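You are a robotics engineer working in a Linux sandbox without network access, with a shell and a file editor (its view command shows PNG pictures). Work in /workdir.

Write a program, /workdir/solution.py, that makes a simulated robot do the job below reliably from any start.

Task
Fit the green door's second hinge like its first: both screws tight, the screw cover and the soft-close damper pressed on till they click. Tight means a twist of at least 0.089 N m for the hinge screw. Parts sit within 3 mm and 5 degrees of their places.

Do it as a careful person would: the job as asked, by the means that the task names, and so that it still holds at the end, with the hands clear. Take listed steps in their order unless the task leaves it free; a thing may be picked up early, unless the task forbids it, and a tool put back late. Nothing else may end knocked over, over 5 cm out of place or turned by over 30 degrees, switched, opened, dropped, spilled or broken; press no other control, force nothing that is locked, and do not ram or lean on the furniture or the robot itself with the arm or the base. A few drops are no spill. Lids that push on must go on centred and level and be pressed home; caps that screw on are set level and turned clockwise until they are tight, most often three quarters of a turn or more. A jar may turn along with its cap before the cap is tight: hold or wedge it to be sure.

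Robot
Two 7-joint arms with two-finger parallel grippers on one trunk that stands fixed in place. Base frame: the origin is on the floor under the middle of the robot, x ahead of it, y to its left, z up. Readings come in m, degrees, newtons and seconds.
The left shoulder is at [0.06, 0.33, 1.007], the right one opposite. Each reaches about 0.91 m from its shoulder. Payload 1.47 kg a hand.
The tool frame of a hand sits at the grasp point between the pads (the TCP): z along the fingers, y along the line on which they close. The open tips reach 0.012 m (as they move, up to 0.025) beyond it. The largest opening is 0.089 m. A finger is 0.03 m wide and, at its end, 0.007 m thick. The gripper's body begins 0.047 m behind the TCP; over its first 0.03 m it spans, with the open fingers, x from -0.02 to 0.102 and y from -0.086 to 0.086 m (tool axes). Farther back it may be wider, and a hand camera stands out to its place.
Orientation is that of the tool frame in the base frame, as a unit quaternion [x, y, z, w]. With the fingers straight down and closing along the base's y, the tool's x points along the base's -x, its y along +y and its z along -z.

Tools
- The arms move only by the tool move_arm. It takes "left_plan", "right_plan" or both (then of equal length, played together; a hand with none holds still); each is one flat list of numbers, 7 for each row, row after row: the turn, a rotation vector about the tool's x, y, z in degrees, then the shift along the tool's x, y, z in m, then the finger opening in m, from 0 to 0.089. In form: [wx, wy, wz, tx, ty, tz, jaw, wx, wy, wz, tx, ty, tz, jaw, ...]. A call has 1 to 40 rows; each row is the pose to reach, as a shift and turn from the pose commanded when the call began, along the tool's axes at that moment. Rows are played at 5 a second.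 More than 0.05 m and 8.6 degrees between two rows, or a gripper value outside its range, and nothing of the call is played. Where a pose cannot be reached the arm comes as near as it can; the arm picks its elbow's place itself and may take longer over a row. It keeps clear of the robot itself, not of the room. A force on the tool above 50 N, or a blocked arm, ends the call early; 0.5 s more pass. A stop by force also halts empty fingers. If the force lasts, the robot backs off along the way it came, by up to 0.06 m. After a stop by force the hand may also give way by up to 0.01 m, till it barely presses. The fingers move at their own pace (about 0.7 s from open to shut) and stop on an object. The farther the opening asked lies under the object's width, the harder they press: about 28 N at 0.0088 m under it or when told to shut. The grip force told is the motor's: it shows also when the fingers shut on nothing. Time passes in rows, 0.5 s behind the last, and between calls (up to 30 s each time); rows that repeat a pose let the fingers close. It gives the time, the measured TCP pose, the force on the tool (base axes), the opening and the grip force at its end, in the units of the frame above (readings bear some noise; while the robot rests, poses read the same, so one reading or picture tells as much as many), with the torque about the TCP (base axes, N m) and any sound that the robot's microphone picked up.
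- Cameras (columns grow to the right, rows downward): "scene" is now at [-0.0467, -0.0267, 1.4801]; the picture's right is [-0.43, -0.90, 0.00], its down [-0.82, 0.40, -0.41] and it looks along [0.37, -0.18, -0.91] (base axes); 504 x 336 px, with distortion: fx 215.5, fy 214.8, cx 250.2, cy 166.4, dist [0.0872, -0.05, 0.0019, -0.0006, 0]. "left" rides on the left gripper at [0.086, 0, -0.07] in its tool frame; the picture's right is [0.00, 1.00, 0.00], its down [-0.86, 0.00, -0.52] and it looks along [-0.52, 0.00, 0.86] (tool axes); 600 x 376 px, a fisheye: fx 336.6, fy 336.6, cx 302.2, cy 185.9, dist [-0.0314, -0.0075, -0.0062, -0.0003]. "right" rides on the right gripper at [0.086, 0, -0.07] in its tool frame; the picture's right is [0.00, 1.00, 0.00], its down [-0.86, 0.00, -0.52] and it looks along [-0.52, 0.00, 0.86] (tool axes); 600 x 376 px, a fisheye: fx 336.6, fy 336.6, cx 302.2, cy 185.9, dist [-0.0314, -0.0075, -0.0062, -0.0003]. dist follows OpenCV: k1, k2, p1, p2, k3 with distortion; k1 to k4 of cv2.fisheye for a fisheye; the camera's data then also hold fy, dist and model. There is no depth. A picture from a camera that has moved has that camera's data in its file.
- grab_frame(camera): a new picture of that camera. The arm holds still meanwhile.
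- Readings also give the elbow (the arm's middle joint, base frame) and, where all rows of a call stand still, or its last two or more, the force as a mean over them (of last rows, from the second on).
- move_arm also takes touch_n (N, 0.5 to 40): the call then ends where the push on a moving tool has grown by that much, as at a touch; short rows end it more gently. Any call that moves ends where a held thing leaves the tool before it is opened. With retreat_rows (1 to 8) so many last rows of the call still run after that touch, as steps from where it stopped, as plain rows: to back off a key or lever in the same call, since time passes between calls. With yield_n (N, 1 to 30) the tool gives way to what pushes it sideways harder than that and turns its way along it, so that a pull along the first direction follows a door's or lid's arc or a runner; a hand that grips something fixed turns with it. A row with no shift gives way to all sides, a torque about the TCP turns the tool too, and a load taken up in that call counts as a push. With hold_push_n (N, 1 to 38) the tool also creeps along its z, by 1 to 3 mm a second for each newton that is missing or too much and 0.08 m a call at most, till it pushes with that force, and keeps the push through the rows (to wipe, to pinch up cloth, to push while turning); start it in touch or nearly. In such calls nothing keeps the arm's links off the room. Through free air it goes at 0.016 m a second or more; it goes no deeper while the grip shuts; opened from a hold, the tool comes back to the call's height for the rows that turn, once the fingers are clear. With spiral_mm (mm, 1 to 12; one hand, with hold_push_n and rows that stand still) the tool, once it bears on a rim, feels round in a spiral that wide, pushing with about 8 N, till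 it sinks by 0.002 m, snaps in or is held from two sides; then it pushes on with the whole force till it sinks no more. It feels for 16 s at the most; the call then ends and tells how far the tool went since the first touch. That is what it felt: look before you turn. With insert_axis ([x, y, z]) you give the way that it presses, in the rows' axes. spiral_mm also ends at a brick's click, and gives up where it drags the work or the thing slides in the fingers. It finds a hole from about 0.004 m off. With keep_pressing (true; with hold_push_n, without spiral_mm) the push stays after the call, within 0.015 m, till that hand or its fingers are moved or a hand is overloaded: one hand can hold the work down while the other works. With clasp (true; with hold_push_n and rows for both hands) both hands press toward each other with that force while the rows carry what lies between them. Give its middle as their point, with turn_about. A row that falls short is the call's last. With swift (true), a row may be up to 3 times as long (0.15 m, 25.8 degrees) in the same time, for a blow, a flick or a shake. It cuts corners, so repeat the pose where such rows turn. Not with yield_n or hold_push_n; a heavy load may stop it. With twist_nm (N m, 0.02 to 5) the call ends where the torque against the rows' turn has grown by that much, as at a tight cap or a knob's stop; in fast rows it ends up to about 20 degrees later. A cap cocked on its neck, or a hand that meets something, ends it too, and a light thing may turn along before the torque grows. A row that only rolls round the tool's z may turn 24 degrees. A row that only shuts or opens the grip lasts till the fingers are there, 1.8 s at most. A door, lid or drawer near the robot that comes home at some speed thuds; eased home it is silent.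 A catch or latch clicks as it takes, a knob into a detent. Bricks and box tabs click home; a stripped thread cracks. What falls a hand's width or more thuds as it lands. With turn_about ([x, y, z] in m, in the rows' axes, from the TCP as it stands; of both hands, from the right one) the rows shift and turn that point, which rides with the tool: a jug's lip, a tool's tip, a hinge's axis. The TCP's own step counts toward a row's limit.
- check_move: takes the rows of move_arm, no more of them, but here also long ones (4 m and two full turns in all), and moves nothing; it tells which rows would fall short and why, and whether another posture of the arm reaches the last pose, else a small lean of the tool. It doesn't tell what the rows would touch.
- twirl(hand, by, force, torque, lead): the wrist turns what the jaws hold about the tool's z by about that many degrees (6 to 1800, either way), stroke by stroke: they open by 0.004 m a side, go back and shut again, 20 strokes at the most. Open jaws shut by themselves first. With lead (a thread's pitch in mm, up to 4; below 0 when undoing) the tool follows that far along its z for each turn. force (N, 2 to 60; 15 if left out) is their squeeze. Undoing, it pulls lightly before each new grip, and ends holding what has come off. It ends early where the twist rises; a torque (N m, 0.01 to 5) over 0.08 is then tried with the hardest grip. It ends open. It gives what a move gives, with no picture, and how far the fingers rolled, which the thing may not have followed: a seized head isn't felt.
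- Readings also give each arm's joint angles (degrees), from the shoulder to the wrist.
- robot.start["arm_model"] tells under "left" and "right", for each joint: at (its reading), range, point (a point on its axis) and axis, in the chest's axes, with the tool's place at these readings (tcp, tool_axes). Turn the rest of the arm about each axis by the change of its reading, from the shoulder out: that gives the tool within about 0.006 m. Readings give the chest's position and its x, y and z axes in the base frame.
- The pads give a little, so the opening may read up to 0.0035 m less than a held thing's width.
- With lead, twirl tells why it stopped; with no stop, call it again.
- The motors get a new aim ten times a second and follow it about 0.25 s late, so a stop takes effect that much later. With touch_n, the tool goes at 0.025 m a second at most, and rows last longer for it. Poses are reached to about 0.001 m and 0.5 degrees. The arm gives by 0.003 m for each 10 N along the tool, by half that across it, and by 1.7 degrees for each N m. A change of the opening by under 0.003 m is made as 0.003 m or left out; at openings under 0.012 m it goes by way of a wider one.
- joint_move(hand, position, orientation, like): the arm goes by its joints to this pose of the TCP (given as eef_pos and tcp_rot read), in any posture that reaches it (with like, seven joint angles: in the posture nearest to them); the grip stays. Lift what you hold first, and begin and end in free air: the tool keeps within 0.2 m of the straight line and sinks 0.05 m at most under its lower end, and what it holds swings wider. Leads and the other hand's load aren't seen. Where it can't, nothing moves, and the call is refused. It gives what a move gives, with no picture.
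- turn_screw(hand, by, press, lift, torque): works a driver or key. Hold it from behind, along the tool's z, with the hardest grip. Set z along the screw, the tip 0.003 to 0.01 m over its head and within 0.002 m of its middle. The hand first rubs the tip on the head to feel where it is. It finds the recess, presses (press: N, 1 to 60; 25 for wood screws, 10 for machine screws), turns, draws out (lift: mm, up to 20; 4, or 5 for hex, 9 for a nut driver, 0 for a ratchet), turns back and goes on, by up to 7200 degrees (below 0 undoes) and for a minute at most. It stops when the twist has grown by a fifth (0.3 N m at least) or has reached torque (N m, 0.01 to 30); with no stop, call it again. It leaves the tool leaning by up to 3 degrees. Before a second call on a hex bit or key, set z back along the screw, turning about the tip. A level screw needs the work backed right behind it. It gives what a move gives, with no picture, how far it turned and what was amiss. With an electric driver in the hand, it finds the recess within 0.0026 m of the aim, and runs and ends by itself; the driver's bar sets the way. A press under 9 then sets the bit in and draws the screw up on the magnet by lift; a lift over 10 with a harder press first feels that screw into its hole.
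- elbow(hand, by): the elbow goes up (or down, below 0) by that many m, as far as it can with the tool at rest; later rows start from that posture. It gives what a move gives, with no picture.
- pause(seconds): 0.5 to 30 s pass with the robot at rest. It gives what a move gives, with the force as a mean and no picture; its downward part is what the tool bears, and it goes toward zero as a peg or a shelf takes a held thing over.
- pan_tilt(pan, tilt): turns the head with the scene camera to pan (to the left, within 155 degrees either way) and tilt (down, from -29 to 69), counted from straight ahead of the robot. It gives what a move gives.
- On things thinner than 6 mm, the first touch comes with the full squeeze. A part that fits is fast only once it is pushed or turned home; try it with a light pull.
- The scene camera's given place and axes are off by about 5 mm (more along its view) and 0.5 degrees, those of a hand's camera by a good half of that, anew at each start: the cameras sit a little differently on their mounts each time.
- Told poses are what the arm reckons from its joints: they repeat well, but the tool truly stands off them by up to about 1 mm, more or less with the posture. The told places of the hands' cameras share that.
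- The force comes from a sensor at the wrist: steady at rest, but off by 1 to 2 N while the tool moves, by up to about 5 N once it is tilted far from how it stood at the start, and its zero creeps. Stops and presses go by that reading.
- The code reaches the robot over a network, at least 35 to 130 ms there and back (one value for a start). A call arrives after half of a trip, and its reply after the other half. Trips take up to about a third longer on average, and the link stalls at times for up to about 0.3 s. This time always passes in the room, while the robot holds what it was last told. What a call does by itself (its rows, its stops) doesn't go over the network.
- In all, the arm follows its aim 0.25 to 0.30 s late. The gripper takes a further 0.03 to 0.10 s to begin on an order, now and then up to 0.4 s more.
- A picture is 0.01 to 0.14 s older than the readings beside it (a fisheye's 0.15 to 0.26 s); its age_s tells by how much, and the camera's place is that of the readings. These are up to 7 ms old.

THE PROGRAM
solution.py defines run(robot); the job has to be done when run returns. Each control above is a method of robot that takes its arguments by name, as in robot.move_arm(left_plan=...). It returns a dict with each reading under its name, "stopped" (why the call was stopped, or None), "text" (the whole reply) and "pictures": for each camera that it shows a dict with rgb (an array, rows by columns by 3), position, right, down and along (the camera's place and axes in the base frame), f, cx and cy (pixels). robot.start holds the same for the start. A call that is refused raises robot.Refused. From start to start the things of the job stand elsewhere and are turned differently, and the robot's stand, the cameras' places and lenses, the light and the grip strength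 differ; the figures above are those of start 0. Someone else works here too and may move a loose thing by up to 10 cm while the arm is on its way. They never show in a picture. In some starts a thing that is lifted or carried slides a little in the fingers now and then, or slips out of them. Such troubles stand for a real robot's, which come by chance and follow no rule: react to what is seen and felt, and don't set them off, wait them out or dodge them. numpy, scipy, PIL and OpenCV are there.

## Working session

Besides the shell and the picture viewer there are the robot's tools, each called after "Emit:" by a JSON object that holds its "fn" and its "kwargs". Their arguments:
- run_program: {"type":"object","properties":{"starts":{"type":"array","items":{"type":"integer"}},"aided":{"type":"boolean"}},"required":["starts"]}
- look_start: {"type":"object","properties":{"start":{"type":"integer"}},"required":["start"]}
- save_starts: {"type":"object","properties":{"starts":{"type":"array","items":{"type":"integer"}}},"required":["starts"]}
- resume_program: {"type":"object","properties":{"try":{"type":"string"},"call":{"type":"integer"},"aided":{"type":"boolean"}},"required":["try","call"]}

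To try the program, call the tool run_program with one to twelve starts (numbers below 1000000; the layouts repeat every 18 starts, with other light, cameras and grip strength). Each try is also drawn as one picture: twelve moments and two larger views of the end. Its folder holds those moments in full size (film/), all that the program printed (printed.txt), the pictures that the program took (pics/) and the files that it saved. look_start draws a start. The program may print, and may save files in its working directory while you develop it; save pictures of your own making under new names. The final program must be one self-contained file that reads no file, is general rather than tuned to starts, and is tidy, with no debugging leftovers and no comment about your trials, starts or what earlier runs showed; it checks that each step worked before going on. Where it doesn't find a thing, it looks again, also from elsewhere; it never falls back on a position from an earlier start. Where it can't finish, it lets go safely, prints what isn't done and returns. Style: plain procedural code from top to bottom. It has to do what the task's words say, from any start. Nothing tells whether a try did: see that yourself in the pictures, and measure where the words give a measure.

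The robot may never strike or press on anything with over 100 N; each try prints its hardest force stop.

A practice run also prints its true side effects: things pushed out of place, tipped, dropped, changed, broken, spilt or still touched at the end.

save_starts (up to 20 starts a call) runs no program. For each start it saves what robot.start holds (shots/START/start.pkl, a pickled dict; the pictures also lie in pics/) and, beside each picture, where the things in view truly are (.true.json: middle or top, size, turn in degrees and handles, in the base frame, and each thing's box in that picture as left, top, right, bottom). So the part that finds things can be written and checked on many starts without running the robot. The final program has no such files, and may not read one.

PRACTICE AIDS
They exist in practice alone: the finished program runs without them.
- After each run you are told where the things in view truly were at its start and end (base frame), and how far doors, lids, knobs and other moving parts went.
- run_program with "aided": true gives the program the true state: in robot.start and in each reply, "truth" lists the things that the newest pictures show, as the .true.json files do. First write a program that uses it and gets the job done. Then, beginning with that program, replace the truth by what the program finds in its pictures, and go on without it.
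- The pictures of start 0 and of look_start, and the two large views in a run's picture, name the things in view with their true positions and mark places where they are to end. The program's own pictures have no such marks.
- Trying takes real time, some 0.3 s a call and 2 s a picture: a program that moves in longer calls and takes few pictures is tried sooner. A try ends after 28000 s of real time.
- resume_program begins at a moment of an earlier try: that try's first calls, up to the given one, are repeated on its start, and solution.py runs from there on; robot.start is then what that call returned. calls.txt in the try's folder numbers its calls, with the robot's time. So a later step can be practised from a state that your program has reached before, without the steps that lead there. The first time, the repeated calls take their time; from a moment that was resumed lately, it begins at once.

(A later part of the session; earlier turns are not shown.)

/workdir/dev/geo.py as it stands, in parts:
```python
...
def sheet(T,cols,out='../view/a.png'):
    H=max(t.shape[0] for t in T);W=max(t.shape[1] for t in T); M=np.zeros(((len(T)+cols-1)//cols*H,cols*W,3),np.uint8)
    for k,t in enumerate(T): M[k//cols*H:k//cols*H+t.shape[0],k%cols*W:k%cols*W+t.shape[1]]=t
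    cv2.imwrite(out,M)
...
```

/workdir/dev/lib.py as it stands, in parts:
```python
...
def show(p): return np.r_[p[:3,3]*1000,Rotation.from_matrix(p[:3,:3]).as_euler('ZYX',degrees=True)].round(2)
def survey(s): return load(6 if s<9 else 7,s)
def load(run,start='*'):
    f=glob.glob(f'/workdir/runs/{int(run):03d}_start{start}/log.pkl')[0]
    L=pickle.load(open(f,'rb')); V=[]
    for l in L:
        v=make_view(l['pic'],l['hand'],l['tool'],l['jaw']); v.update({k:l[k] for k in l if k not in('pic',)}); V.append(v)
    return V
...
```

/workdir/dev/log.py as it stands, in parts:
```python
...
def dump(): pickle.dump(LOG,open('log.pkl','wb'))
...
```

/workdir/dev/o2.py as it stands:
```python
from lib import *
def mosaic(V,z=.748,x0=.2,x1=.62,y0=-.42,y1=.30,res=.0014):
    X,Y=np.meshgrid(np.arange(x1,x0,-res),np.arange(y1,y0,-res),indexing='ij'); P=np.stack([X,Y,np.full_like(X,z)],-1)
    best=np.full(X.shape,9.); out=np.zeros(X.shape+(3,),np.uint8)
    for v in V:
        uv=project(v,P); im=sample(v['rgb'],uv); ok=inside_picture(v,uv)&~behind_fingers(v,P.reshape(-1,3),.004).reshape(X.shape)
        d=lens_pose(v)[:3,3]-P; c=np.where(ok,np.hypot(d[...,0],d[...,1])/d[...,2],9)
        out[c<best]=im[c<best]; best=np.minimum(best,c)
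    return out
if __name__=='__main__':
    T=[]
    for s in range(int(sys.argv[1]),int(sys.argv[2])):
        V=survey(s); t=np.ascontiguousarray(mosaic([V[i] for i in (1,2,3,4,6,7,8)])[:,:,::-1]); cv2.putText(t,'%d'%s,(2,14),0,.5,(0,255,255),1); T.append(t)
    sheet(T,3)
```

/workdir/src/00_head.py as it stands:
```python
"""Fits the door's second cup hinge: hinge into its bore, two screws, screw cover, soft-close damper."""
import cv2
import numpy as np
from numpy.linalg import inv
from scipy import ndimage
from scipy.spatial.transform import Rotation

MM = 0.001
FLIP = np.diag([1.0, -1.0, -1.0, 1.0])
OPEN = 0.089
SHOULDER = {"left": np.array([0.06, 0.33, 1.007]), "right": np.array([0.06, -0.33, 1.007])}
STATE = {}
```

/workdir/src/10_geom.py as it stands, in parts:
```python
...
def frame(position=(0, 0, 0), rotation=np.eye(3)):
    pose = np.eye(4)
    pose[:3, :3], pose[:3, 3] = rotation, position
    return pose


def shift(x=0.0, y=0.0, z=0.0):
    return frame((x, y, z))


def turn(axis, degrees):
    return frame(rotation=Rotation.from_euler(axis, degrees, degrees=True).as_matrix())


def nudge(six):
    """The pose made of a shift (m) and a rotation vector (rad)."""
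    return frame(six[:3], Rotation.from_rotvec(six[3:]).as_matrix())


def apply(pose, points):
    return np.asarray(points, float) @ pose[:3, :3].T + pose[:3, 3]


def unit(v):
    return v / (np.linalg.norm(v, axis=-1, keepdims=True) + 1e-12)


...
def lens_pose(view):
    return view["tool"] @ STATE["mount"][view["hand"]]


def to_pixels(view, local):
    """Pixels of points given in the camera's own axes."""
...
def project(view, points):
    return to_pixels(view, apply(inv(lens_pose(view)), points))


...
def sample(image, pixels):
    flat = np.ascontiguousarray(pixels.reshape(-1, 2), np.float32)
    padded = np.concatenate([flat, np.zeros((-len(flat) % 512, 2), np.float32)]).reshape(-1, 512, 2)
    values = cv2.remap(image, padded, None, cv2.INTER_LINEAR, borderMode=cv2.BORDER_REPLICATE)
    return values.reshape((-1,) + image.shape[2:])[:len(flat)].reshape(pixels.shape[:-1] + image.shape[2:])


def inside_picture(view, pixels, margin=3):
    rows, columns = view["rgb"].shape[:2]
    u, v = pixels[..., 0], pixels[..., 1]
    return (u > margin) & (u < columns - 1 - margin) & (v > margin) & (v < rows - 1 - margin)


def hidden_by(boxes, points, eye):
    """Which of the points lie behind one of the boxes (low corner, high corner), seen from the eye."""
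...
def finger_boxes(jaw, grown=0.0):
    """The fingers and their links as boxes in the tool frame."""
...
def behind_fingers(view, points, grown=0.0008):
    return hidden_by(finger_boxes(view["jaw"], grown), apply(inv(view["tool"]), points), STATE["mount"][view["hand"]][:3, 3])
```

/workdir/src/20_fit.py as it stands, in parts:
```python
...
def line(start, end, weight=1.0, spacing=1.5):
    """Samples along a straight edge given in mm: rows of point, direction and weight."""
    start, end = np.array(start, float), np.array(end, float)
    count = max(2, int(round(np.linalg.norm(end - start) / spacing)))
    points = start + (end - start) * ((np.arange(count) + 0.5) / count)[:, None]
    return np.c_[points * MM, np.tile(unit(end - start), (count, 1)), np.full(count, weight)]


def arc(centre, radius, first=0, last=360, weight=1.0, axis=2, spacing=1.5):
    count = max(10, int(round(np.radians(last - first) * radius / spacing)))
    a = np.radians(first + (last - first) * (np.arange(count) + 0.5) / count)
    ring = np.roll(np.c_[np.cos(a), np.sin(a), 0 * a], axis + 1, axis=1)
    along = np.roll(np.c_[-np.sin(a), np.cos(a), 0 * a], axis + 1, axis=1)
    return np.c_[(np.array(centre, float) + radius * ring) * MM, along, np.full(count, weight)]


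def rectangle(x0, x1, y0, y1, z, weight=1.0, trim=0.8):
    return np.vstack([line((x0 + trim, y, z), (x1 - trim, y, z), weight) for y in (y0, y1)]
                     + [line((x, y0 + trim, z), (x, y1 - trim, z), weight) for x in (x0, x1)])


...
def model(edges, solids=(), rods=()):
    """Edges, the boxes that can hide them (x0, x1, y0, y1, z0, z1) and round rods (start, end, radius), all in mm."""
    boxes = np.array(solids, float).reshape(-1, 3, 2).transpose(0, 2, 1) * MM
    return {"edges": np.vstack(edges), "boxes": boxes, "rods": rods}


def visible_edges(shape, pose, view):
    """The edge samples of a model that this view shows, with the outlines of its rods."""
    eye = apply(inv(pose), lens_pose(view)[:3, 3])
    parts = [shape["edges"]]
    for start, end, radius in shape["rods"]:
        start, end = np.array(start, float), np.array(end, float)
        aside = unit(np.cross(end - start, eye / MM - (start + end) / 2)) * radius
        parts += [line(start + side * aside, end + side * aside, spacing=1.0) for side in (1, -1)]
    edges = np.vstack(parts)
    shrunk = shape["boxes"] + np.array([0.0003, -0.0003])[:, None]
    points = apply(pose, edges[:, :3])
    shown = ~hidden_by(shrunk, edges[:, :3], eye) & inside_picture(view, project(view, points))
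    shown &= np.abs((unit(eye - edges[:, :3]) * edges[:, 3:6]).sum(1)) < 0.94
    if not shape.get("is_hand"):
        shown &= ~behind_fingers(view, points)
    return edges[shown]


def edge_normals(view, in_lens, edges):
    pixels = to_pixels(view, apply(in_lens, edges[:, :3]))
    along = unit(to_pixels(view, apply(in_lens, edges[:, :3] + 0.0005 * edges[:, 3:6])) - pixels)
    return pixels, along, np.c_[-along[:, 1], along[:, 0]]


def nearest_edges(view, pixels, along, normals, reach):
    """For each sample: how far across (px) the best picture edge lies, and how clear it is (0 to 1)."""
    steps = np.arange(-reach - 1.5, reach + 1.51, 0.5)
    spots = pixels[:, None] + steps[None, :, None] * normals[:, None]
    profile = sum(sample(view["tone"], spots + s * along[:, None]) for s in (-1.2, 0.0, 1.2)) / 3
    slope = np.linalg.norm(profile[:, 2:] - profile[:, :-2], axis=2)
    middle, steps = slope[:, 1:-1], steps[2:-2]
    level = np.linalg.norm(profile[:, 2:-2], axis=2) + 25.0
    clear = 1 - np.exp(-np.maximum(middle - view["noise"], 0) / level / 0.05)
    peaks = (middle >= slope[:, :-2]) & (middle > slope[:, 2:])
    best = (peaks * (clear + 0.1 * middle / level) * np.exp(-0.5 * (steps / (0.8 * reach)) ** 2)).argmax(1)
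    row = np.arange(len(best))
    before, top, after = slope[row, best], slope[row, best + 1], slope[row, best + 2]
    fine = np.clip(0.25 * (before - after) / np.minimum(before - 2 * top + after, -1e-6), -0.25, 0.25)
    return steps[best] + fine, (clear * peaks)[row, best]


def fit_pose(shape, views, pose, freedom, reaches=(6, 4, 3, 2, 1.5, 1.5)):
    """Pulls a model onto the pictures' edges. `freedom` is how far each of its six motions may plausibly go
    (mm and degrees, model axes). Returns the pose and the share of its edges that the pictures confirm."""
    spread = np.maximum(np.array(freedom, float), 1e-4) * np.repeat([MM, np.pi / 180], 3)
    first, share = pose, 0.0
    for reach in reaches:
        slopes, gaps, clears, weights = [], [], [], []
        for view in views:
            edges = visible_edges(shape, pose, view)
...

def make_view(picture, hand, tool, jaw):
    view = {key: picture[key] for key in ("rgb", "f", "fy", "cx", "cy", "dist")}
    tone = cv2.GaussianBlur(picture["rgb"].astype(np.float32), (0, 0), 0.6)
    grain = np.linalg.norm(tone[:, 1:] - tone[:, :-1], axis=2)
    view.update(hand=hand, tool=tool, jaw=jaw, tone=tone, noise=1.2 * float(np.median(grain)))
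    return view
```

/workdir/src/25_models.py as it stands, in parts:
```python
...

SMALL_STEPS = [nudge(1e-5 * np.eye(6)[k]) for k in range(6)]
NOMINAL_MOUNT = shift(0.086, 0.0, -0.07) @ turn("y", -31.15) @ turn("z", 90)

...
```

View /workdir/view/a.png

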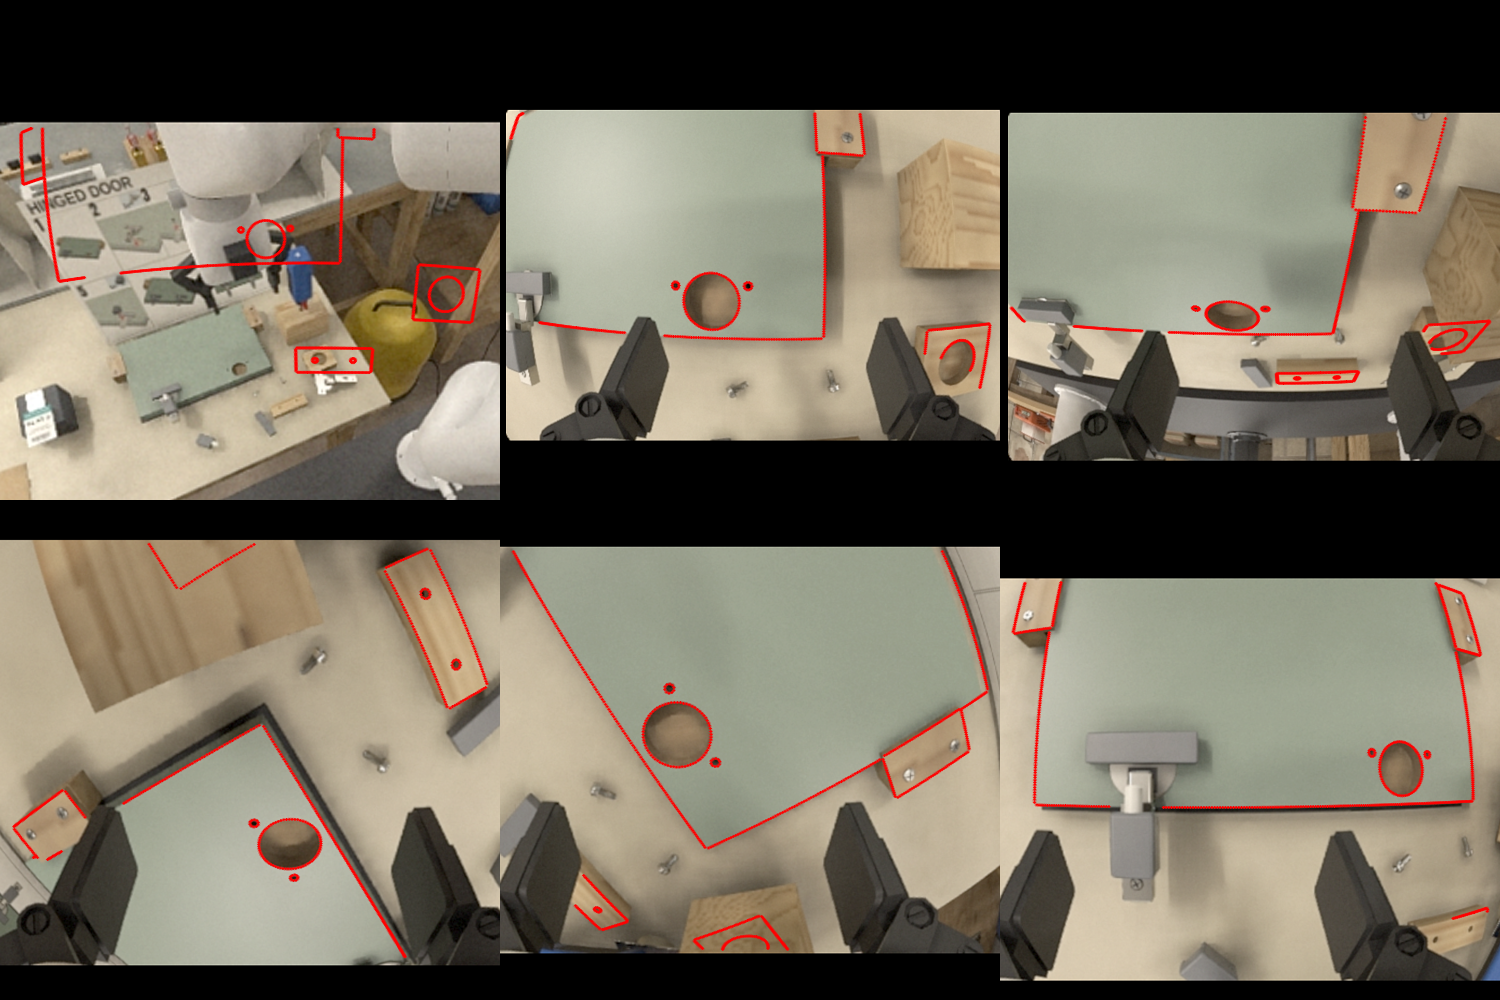

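```bash
cd /workdir
python3 - <<'E'
import re
s=open('src/20_fit.py').read()
a=s.index('def edge_normals'); b=s.index('def nearest_edges'); c=s.index('def fit_pose'); d=s.index('def make_view')
new_fit='''def edge_terms(shape, pose, view, reach):
    """For each visible sample: how its pixel moves across the edge as the model moves in the camera's axes (six
    columns), how far off the picture's edge lies, how clear that is, and the sample's weight."""
    edges, in_lens = visible_edges(shape, pose, view), inv(lens_pose(view)) @ pose
    if len(edges) < 4:
        return np.zeros((0, 9))
    points = apply(in_lens, edges[:, :3])
    pixels = to_pixels(view, points)
    along = unit(to_pixels(view, apply(in_lens, edges[:, :3] + 0.0005 * edges[:, 3:6])) - pixels)
    normals = np.c_[-along[:, 1], along[:, 0]]
    slopes = np.stack([((to_pixels(view, points + step) - pixels) * normals).sum(1) for step in 1e-5 * np.eye(3)], 1) / 1e-5
    return np.c_[slopes, np.cross(points, slopes), np.c_[nearest_edges(view, pixels, along, normals, reach)], edges[:, 6]]


def in_own_axes(terms, in_lens):
    """The six columns of edge_terms for motions along and about the model's own axes."""
    rotation, place = in_lens[:3, :3], in_lens[:3, 3]
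    return np.c_[terms[:, :3] @ rotation, (terms[:, 3:6] - np.cross(place, terms[:, :3])) @ rotation]


def best_step(slopes, terms, reach, gone, freedom):
    """The robust least-squares step, held back by each motion's freedom, and the share of edges that then agree."""
    gaps, clears, weights = terms[:, 6:].T
    hold = (np.maximum(freedom, 1e-4) * np.tile(np.repeat([MM, np.pi / 180], 3), len(gone) // 6)) ** -2.0
    step = np.zeros(len(gone))
    for _ in range(5):
        trust = 0.5 * weights * clears / (1 + ((gaps - slopes @ step) / (0.35 * reach)) ** 2) ** 1.5
        step = np.linalg.solve(slopes.T @ (slopes * trust[:, None]) + np.diag(hold), slopes.T @ (trust * gaps) - gone * hold)
    return step, float((weights * clears * np.exp(-0.5 * ((gaps - slopes @ step) / 0.7) ** 2)).sum() / (weights.sum() + 3.0))


def fit_pose(shape, views, pose, freedom, reaches=(5, 4, 3, 2, 1.5, 1.5)):
    """Pulls a model onto the pictures' edges. `freedom` is how far each of its six motions may plausibly go
    (mm and degrees, model axes). Returns the pose and the share of its edges that the pictures confirm."""
    first, share = pose, 0.0
    for reach in reaches:
        terms = [edge_terms(shape, pose, view, reach) for view in views]
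        slopes = np.vstack([in_own_axes(t, inv(lens_pose(view)) @ pose) for t, view in zip(terms, views)])
        step, share = best_step(slopes, np.vstack(terms), reach, as_six(inv(first) @ pose), freedom)
        pose = pose @ nudge(step)
    return pose, share


def calibrate(views, door, reaches):
    """Finds how the cameras sit on the hands, from the open fingers and, if given, the door. Returns the door's pose."""
    first, freedom = door, [4, 4, 4, 0.4, 0.4, 0.4] * 2 + [20, 20, 3, 0.05, 0.05, 3]
    for reach in reaches:
        terms, slopes = [], []
        for view in views:
            column = 6 * HANDS.index(view["hand"])
            for shape, pose in ((FINGERS, view["tool"]), (DOOR, door)):
                if pose is not None:
                    terms.append(edge_terms(shape, pose, view, reach))
                    slopes.append(np.zeros((len(terms[-1]), 18)))
                    slopes[-1][:, column:column + 6] = -terms[-1][:, :6]
                    slopes[-1][:, 12:] = in_own_axes(terms[-1], inv(lens_pose(view)) @ pose) * (shape is DOOR)
        gone = [as_six(inv(NOMINAL_MOUNT) @ STATE["mount"][hand]) for hand in HANDS]
        gone.append(np.zeros(6) if door is None else as_six(inv(first) @ door))
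        step, _ = best_step(np.vstack(slopes), np.vstack(terms), reach, np.concatenate(gone), freedom)
        STATE["mount"] = {hand: STATE["mount"][hand] @ nudge(step[6 * k:6 * k + 6]) for k, hand in enumerate(HANDS)}
        door = None if door is None else door @ nudge(step[12:])
    return door


'''
s=s[:a]+s[b:c]+new_fit+s[d:]
open('src/20_fit.py','w').write(s)
open('dev/lib.py','a').write('''

def edge_normals(view, in_lens, edges):
    pixels = to_pixels(view, apply(in_lens, edges[:, :3]))
    along = unit(to_pixels(view, apply(in_lens, edges[:, :3] + 0.0005 * edges[:, 3:6])) - pixels)
    return pixels, along, np.c_[-along[:, 1], along[:, 0]]
SMALL_STEPS = [nudge(1e-5 * np.eye(6)[k]) for k in range(6)]
''')
s=open('src/10_geom.py').read()
s=s.replace('''def apply(pose, points):''','''def as_six(pose):
    return np.r_[pose[:3, 3], Rotation.from_matrix(pose[:3, :3]).as_rotvec()]


def apply(pose, points):''')
open('src/10_geom.py','w').write(s)
s=open('src/00_head.py').read()
s=s.replace('OPEN = 0.089\n','OPEN = 0.089\nHANDS = ("left", "right")\n')
open('src/00_head.py','w').write(s)
s=open('src/25_models.py').read()
s=s.replace('SMALL_STEPS = [nudge(1e-5 * np.eye(6)[k]) for k in range(6)]\n','')
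s+='''
# Door: origin in the middle of the empty bore on the top face, x away from the hinge edge, the first hinge at y = 160.
CLAMPS = [(90.5, 150.5, -94, -64, -22, 6), (90.5, 150.5, 224, 254, -22, 6)]
DOOR = model(
    [rectangle(-22.5, 180.5, -68, 228, 0, 0.5, spacing=4), arc((0, 0, 0), 17.3, weight=1.5)]
    + [arc((9.5, s * 22.5, 0), 2.3, weight=2) for s in (1, -1)] + [rectangle(*c[:4], c[5], 0.5, spacing=4) for c in CLAMPS],
    [(-22.5, 180.5, -68, 228, -22, 0), (-71.4, -20, 152, 168, 8.6, 21), (-56.2, -12.9, 149.4, 170.6, 11.9, 33.3),
     (-20, 17.6, 141, 179, 0, 11), (1.4, 17.6, 129, 191, 0, 11.7)] + CLAMPS)

# The two wooden holders on the bench: origin in the middle of the top face.
RACK = model([rectangle(-14, 14, -40, 40, 0)] + [arc((0, s * 20, 0), 2.55) for s in (1, -1)], [(-14, 14, -40, 40, -16, 0)])
CUP_BLOCK = model([rectangle(-28, 28, -32, 32, 0), arc((0, 0, 0), 17.85)], [(-28, 28, -32, 32, -18, 0)])

# The wide open fingers in the tool frame.
FINGERS = model([edge for s in (1, -1) for edge in (
    line((-10, s * 44.6, 11), (10, s * 44.6, 11), 0.4), line((-15, s * 44.72, 5), (-15, s * 44.72, -24), 0.4),
    line((16, s * 51.3, 7), (16, s * 51.3, -1), 0.4), line((9, s * 57.45, -3), (9, s * 57.45, -12), 0.4),
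    line((15, s * 47.3, 10.86), (15, s * 50.8, 10.86), 0.4))])
'''
open('src/25_models.py','w').write(s)
s=open('src/20_fit.py').read()
s=s.replace('''def rectangle(x0, x1, y0, y1, z, weight=1.0, trim=0.8):
    return np.vstack([line((x0 + trim, y, z), (x1 - trim, y, z), weight) for y in (y0, y1)]
                     + [line((x, y0 + trim, z), (x, y1 - trim, z), weight) for x in (x0, x1)])''','''def rectangle(x0, x1, y0, y1, z, weight=1.0, spacing=1.5):
    return np.vstack([line((x0 + 0.8, y, z), (x1 - 0.8, y, z), weight, spacing) for y in (y0, y1)]
                     + [line((x, y0 + 0.8, z), (x, y1 - 0.8, z), weight, spacing) for x in (x0, x1)])''')
s=s.replace('if not shape.get("is_hand"):','if shape is not FINGERS:')
open('src/20_fit.py','w').write(s)
E
cat > src/30_search.py <<'E'

# ---------------------------------------------------------------- searching the bench

def box_points(box, step):
    """Points over the faces of a box (low corner, high corner)."""
    axes = [np.linspace(low, high, int(np.ceil((high - low) / step)) + 1) for low, high in box.T]
    grid = np.stack(np.meshgrid(*axes, indexing="ij"), -1).reshape(-1, 3)
    return grid[((grid == box[0]) | (grid == box[1])).any(1)]


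def open_pixels(view, things):
    """A picture that is 1 where the view is free of the fingers and of these things (shape, pose)."""
    free = np.zeros(view["rgb"].shape[:2], np.uint8)
    free[3:-3, 3:-3] = 1
    for boxes, pose in [(finger_boxes(view["jaw"], 0.001), view["tool"])] + [(shape["boxes"], pose) for shape, pose in things]:
        for box in boxes:
            cv2.fillConvexPoly(free, cv2.convexHull(project(view, apply(pose, box_points(box, 0.02))).round().astype(np.int32)), 0)
    return cv2.erode(free, np.ones((5, 5), np.uint8)).astype(np.float32)


def level_grid(area, cell, height):
    xs, ys = np.arange(area[0], area[1], cell), np.arange(area[2], area[3], cell)
    return np.stack(np.meshgrid(xs, ys, [height], indexing="ij"), -1)[:, :, 0]


def from_above(view, grid, cell):
    """The picture laid out on a level grid, smoothed to the grid's fineness, and the pixels that it came from."""
    pixels = project(view, grid)
    coarse = 0.45 * cell * view["f"] / max(lens_pose(view)[2, 3] - grid[0, 0, 2], 0.03)
    return sample(cv2.GaussianBlur(view["tone"], (0, 0), coarse), pixels), pixels


def edge_maps(views, masks, grid, cell):
    """For eight directions: how clearly the views agree on an edge that runs that way at each spot of a level grid."""
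    total, seen = np.zeros((8,) + grid.shape[:2], np.float32), np.full(grid.shape[:2], 0.5, np.float32)
    for view, mask in zip(views, masks):
        image, pixels = from_above(view, grid, cell)
        free, level = sample(mask, pixels), np.linalg.norm(image, axis=2) + 25.0
        a, b = cv2.Sobel(image, -1, 0, 1, scale=0.125), cv2.Sobel(image, -1, 1, 0, scale=0.125)
        aa, ab, bb = ((p * q).sum(2) / level ** 2 for p, q in ((a, a), (a, b), (b, b)))
        across = [np.sqrt(np.maximum(aa * np.sin(t) ** 2 - ab * np.sin(2 * t) + bb * np.cos(t) ** 2, 0))
                  for t in np.arange(8, dtype=np.float32) * np.float32(np.pi / 8)]
        for k in range(8):
            strength = 1 - np.exp(-np.maximum(across[k] - 1.2 * across[k - 4] - 0.006, 0) / 0.035)
            total[k] += free * cv2.dilate(strength, cv2.getStructuringElement(cv2.MORPH_CROSS, (3, 3)))
        seen += free
    return total / seen


def top_edges(shape, rest, count=90):
    """Up to `count` samples of the edges that a model in this resting pose shows from above, in the bench's axes."""
    edges = outline(shape, apply(inv(rest), rest[:3, 3] + [0, 0, 5.0]))
    edges = np.c_[apply(rest, edges[:, :3]), edges[:, 3:6] @ rest[:3, :3].T, edges[:, 6]]
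    edges = edges[(edges[:, 6] >= 0.5) & (np.abs(edges[:, 5]) < 0.6)]
    return edges[np.unique(np.linspace(0, len(edges) - 1, count).astype(int))]


def search(shape, rests, views, area, cell, things=(), turns=range(0, 360, 5), count=4):
    """Tries a model at every spot of an area, in each resting pose and turn. Returns the likeliest poses."""
    masks, maps, storey = [open_pixels(view, things) for view in views], {}, 3 * cell
    best, choice, tried = None, None, []
    for rest in rests:
        edges = top_edges(shape, rest)
        middle = (edges[:, :3].max(0) + edges[:, :3].min(0)) / 2 * [1, 1, 0]
        top = np.median(edges[:, 2]) if not maps else top
        levels = np.round((edges[:, 2] - top) / storey).astype(int)
        for level in set(levels) - set(maps):
            maps[level] = edge_maps(views, masks, level_grid(area, cell, top + level * storey), cell)
        rim = int(np.linalg.norm(edges[:, :2] - middle[:2], axis=1).max() / cell) + 2
        padded = {level: np.pad(maps[level], ((0, 0), (rim, rim), (rim, rim))) for level in set(levels)}
        rows, columns = maps[levels[0]].shape[1:]
        for degrees in turns:
            spin = turn("z", degrees) @ shift(*-middle)
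            offsets = np.round(apply(spin, edges[:, :3])[:, :2] / cell).astype(int) + rim
            bins = np.round((np.degrees(np.arctan2(edges[:, 4], edges[:, 3])) + degrees) / 22.5).astype(int) % 8
            score = np.zeros((rows, columns), np.float32)
            for (i, j), level, k in zip(offsets, levels, bins):
                score += padded[level][k, i:i + rows, j:j + columns]
            score /= len(edges)
            best, choice = (score, np.zeros(score.shape, int)) if best is None else (np.maximum(best, score), np.where(score > best, len(tried), choice))
            tried.append(spin @ rest)
    peaks = np.argwhere((best == ndimage.maximum_filter(best, 5)) & (best > 0.05))
    peaks = peaks[np.argsort(-best[tuple(peaks.T)])[:count]]
    return [(shift(area[0] + i * cell, area[2] + j * cell) @ tried[choice[i, j]], float(best[i, j])) for i, j in peaks]
E
python3 - <<'E'
s=open('/workdir/src/20_fit.py').read()
a=s.index('def visible_edges'); b=s.index('def nearest_edges')
s=s[:a]+'''def outline(shape, eye):
    """The edge samples that a model shows to an eye (model axes), with the outlines of its rods."""
    parts = [shape["edges"]]
    for start, end, radius in shape["rods"]:
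        start, end = np.array(start, float), np.array(end, float)
        aside = unit(np.cross(end - start, eye / MM - (start + end) / 2)) * radius
        parts += [line(start + side * aside, end + side * aside, spacing=1.0) for side in (1, -1)]
    edges = np.vstack(parts)
    shrunk = shape["boxes"] + np.array([0.0003, -0.0003])[:, None]
    return edges[~hidden_by(shrunk, edges[:, :3], eye) & (np.abs((unit(eye - edges[:, :3]) * edges[:, 3:6]).sum(1)) < 0.94)]


def visible_edges(shape, pose, view):
    edges = outline(shape, apply(inv(pose), lens_pose(view)[:3, 3]))
    points = apply(pose, edges[:, :3])
    return edges[inside_picture(view, project(view, points)) & (shape is FINGERS or ~behind_fingers(view, points))]


'''+s[b:]
open('/workdir/src/20_fit.py','w').write(s)
E
cd dev; cat > g1.py <<'E'
from lib import *
import time
out={}
for s in range(18):
    V=survey(s); t=time.time(); STATE['mount']={h:NOMINAL_MOUNT for h in HANDS}
    calibrate(V,None,(14,10,7,4,2,1.5)); m0=dict(STATE['mount'])
    hi=[V[i] for i in(0,1,2,5,6)]
    c=search(DOOR,[shift(z=.762)],hi,(.25,.75,-.35,.35),.002,turns=range(-30,31,2),count=3)
    D=calibrate(V,c[0][0],(6,4,3,2,1.5,1.5))
    print(s,[round(x[1],2) for x in c],show(c[0][0])[[0,1,3]],show(D),'%.2f'%fit_pose(DOOR,V,D,[1]*6,(1.5,))[1],*[(show(inv(NOMINAL_MOUNT)@STATE['mount'][h]),show(inv(m0[h])@STATE['mount'][h])) [k] for h in HANDS[1:] for k in(0,1)],'%.1f'%(time.time()-t))
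    out[s]=(dict(STATE['mount']),D)
pickle.dump(out,open('cal.pkl','wb'))
E
python3 g1.py
```

```text
0 [0.6, 0.35, 0.32] [417. -54.   0.] [414.63 -54.6  761.13   0.11   0.     0.02] 0.80 [ 1.86  1.36 -3.05 -0.13  0.13 -0.18] [-0.21 -0.21  0.19 -0.07  0.07 -0.06] 0.8
1 [0.67, 0.39, 0.34] [ 463. -106.    0.] [ 464.73 -105.12  760.86    0.09   -0.      0.02] 0.75 [ 1.54 -0.6   2.36  0.26  0.28  0.05] [-0.3  -0.08  0.07  0.06  0.18 -0.02] 0.6
2 [0.66, 0.36, 0.34] [415.  -6.   0.] [415.11  -5.57 762.2   -0.13  -0.    -0.  ] 0.79 [-0.46 -0.41 -2.68  0.06  0.19 -0.22] [-0.14 -0.14 -0.22  0.08  0.12 -0.2 ] 0.8
3 [0.67, 0.35, 0.33] [415. -56.   0.] [414.23 -55.4  762.14  -0.1    0.01  -0.01] 0.74 [-1.78 -0.09 -6.98 -0.11 -0.01  0.11] [-0.12  0.2  -0.1  -0.01  0.05  0.11] 0.6
4 [0.7, 0.37, 0.33] [415. -56.   0.] [414.73 -54.8  761.59   0.05  -0.02   0.03] 0.79 [-2.05  0.73  0.66 -0.05  0.41 -0.19] [-0.77 -0.23  0.21 -0.1   0.33 -0.11] 0.6
5 [0.63, 0.35, 0.32] [415. -56.   0.] [414.53 -55.14 762.42   0.14   0.01   0.01] 0.77 [-0.32 -1.25  8.58 -0.23  0.24 -0.06] [-0.61 -0.18  0.07 -0.15  0.23 -0.12] 0.7
6 [0.68, 0.39, 0.34] [413. -54.   0.] [414.64 -54.98 761.3   -0.02  -0.     0.  ] 0.77 [1.43 2.12 1.23 0.31 0.04 0.01] [ 0.25  0.15 -0.    0.22 -0.01  0.09] 0.8
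7 [0.68, 0.35, 0.34] [415. -54.   0.] [414.18 -55.2  761.96  -0.09  -0.    -0.  ] 0.79 [ 1.4  -1.16  3.39  0.11 -0.17 -0.09] [ 0.54 -0.23  0.32  0.18 -0.16 -0.09] 0.6
8 [0.68, 0.36, 0.33] [ 463. -156.    0.] [ 464.41 -155.62  761.82   -0.03    0.     -0.  ] 0.76 [-2.51 -0.71 -2.33  0.03 -0.14 -0.14] [ 0.07 -0.34  0.13  0.05 -0.01 -0.17] 0.6
9 [0.68, 0.38, 0.37] [ 467. -104.    0.] [ 464.6  -104.68  762.46   -0.03    0.01   -0.  ] 0.77 [-2.22  0.84 -2.11  0.13  0.17 -0.24] [-0.35 -0.24  0.05 -0.03  0.16 -0.15] 0.6
10 [0.69, 0.36, 0.33] [417. -56.   0.] [414.76 -55.41 761.77  -0.03  -0.     0.01] 0.79 [-1.35 -1.01  2.54  0.03  0.16 -0.09] [-0.24 -0.07 -0.11  0.02  0.13 -0.08] 0.6
11 [0.68, 0.36, 0.33] [417. -56.   0.] [414.83 -55.16 761.76   0.01  -0.01   0.01] 0.81 [ 1.03  1.48 -0.39  0.12  0.25  0.33] [-0.34  0.54 -0.17 -0.05  0.14  0.31] 0.6
12 [0.64, 0.34, 0.31] [ 415. -106.    0.] [ 415.28 -105.28  761.62    0.06   -0.      0.01] 0.71 [-2.25 -0.31 -2.29  0.35  0.22 -0.07] [-0.19 -0.18  0.03  0.08  0.12 -0.1 ] 0.7
13 [0.61, 0.34, 0.32] [417.  -2.   0.] [415.04  -4.55 763.34   0.06  -0.     0.03] 0.80 [ 3.4   1.38  1.14 -0.13 -0.11 -0.12] [ 1.79  1.92  4.93 -0.22 -0.14 -0.07] 0.6
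14 [0.69, 0.35, 0.33] [415. -54.   0.] [414.67 -55.26 762.04  -0.11  -0.     0.02] 0.78 [ 1.51 -2.53  3.75  0.17  0.13 -0.24] [ 0.01 -0.35  0.16  0.11  0.05 -0.24] 0.7
15 [0.7, 0.39, 0.34] [ 465. -106.    0.] [ 464.87 -105.25  761.57    0.02    0.      0.01] 0.81 [ 0.06  0.33 -3.14  0.06  0.08 -0.23] [-0.05 -0.25  0.1   0.02  0.03 -0.12] 0.7
16 [0.67, 0.4, 0.39] [415. -56.   0.] [414.65 -55.57 761.27  -0.01  -0.     0.  ] 0.77 [ 1.67  0.73 -2.52 -0.13  0.24 -0.1 ] [-0.32 -0.13  0.21  0.03  0.16 -0.02] 0.7
17 [0.68, 0.36, 0.32] [415. -56.   0.] [414.46 -54.95 762.24  -0.05   0.01  -0.  ] 0.77 [ 0.7  -0.71 -0.41  0.03  0.1  -0.14] [-0.15 -0.25  0.02  0.01  0.07 -0.16] 0.7
```

```bash
cd /workdir/dev; cat >> lib.py <<'E'
def cal(s):
    m,D=pickle.load(open('/workdir/dev/cal.pkl','rb'))[s]; STATE['mount']=dict(m); return survey(s),D
def truths(V):
    out={}
    for v in V:
        for t in v['truth'] or []:
            L=out.setdefault(t['name'],[])
            if not any(np.linalg.norm(np.subtract(t['centre'],u['centre']))<.003 for u in L): L.append(t)
    return out
def crop(v,p,half,size=250,title='',gamma=.7):
    u,w=project(v,np.array(p,float)); k=size/(2*half); M=np.array([[k,0,size/2-u*k],[0,k,size/2-w*k]])
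    t=cv2.warpAffine((255*(v['rgb'][:,:,::-1]/255.)**gamma).astype(np.uint8),M,(size,size),flags=cv2.INTER_CUBIC); cv2.putText(t,title,(2,12),0,.42,(0,255,255),1); return t
E
cat > g2.py <<'E'
from lib import *
T=[]
for s in range(18):
    V,D=cal(s); t=truths(V); b=np.round(D[:3,3]*200)/200
    f=lambda n:' '.join('(%d,%d,%d y%d t%d)'%(*((np.array(x['centre'])-b)*1000).round(),x['yaw'],x['tilt']) for x in t.get(n,[]))
    print(s,b[:2],'H',f('loose cup hinge'),'S',f('hinge screw'),'C',f('hinge screw cover'),'D',f('soft-close damper'),'B',f('tool block'),'E',f('electric cross screwdriver'))
    if s in(0,3,8,12,17):
        for i in (0,1,2): T.append(crop(V[i],np.array(t['electric cross screwdriver'][0]['centre'])-[0,0,.0],130,300,'%d/%d'%(s,i)))
sheet(T,5)
E
python3 g2.py
```

```text
0 [ 0.415 -0.055] H (-118,-183,-8 y-15 t19) S (-64,-13,-17 y-113 t78) (-58,-79,-17 y-34 t78) C (-141,-4,-15 y12 t0) D (-133,117,-9 y137 t0) B (55,-180,15 y-91 t0) E (54,-180,139 y-91 t0)
1 [ 0.465 -0.105] H (-18,-145,1 y17 t10) S (-159,-81,-17 y-160 t78) (-102,58,-17 y157 t78) C (-139,117,-15 y-110 t0) D (-85,3,-9 y79 t0) B (81,-164,15 y-100 t0) E (80,-163,139 y-100 t0)
2 [ 0.415 -0.005] H (-152,-181,-8 y-2 t19) S (-81,185,-16 y178 t77) (-68,-104,-17 y-160 t78) C (-66,-25,-15 y92 t0) D (-145,27,-9 y-144 t0) B (138,-176,15 y-91 t0) E (137,-176,139 y-91 t0)
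3 [ 0.415 -0.055] H (-49,-89,-8 y63 t19) S (-79,57,-17 y-111 t78) (-142,-134,-17 y-140 t78) C (22,-227,-15 y85 t0) D (-106,248,-9 y-53 t0) B (98,-198,15 y-95 t0) E (97,-197,139 y-95 t0)
4 [ 0.415 -0.055] H (-126,-185,-8 y145 t19) S (-57,18,-17 y112 t78) (-96,28,-16 y-3 t77) C (-184,-63,-15 y104 t0) D (-95,212,-9 y51 t0) B (71,-169,15 y-103 t0) E (70,-169,139 y-103 t0)
5 [ 0.415 -0.055] H (-112,-212,-8 y162 t19) S (-176,224,-17 y148 t78) (-96,41,-17 y-162 t78) C (-143,216,-15 y-168 t0) D (-152,23,-9 y106 t0) B (87,-201,15 y-91 t0) E (86,-201,139 y-91 t0)
6 [ 0.415 -0.055] H (-117,64,-8 y114 t19) S (-168,-121,-17 y164 t78) (-42,-95,-17 y120 t78) C (-84,-83,-15 y-79 t0) D (-116,220,-9 y159 t0) B (130,-165,15 y-81 t0) E (129,-165,139 y-81 t0)
7 [ 0.415 -0.055] H (-68,-66,-8 y171 t19) S (-122,-172,-17 y-138 t78) (-180,-139,-17 y170 t78) C (-103,29,-15 y7 t0) D (-109,265,-9 y-168 t0) B (122,-190,15 y-100 t0) E (121,-190,139 y-100 t0)
8 [ 0.465 -0.155] H (-151,-199,-8 y172 t19) S (-135,31,-17 y151 t78) (-110,103,-17 y-152 t78) C (-73,-51,-15 y-37 t0) D (-104,221,-9 y-172 t0) B (31,-177,15 y-113 t0) E (30,-176,139 y-113 t0)
9 [ 0.465 -0.105] H (-106,36,-8 y-92 t19) S (-84,126,-17 y129 t78) (-62,-74,-17 y-163 t78) C (-45,330,-15 y74 t0) D (-117,-158,-9 y-39 t0) B (29,-171,15 y-91 t0) E (28,-171,139 y-91 t0)
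10 [ 0.415 -0.055] H (-26,-190,2 y-69 t8) S (-161,52,-17 y-122 t78) (-97,163,-17 y80 t78) C (-86,68,-15 y-113 t0) D (-96,221,-9 y-50 t0) B (91,-205,15 y-92 t0) E (90,-205,139 y-92 t0)
11 [ 0.415 -0.055] H (-150,-70,-4 y18 t11) S (-136,-172,-17 y165 t78) (-117,-225,-17 y-120 t78) C (-87,45,-15 y94 t0) D (-45,294,-9 y0 t0) B (69,-197,15 y-82 t0) E (68,-197,139 y-82 t0)
12 [ 0.415 -0.105] H (-98,-176,-4 y100 t1) S (-85,37,-17 y113 t78) (-46,-98,-17 y156 t78) C (-160,-59,-15 y67 t0) D (-131,155,-9 y87 t0) B (94,-190,15 y-60 t0) E (93,-191,139 y-60 t0)
13 [ 0.415 -0.005] H (-26,-146,-3 y-99 t8) S (-119,-239,-22 y85 t78) (-80,103,-22 y-130 t78) C (-60,-254,-20 y-155 t0) D (-141,136,-14 y-146 t0) B (81,-184,10 y-86 t0) E (80,-184,134 y-86 t0)
14 [ 0.415 -0.055] H (-113,55,-8 y156 t19) S (-40,78,-17 y171 t78) (-39,-117,-17 y-154 t78) C (-137,-176,-15 y95 t0) D (-92,266,-9 y-163 t0) B (72,-192,15 y-105 t0) E (71,-192,139 y-105 t0)
15 [ 0.465 -0.105] H (-115,-229,-8 y-39 t19) S (-107,143,-17 y-139 t78) (-142,89,-17 y-167 t78) C (-149,8,-15 y167 t0) D (-106,229,-9 y74 t0) B (93,-175,15 y-88 t0) E (92,-175,139 y-88 t0)
16 [ 0.415 -0.055] H (-23,-33,5 y63 t14) S (-60,84,-17 y-139 t78) (14,-171,-17 y-136 t78) C (-82,-118,-15 y-161 t0) D (-129,99,-9 y-36 t0) B (103,-176,15 y-83 t0) E (102,-176,139 y-83 t0)
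17 [ 0.415 -0.055] H (-80,-233,-8 y-78 t19) S (-81,102,-16 y-174 t77) (-130,154,-17 y59 t78) C (-49,214,-15 y-83 t0) D (-115,25,-9 y-73 t0) B (64,-164,15 y-121 t0) E (63,-164,139 y-121 t0)
```

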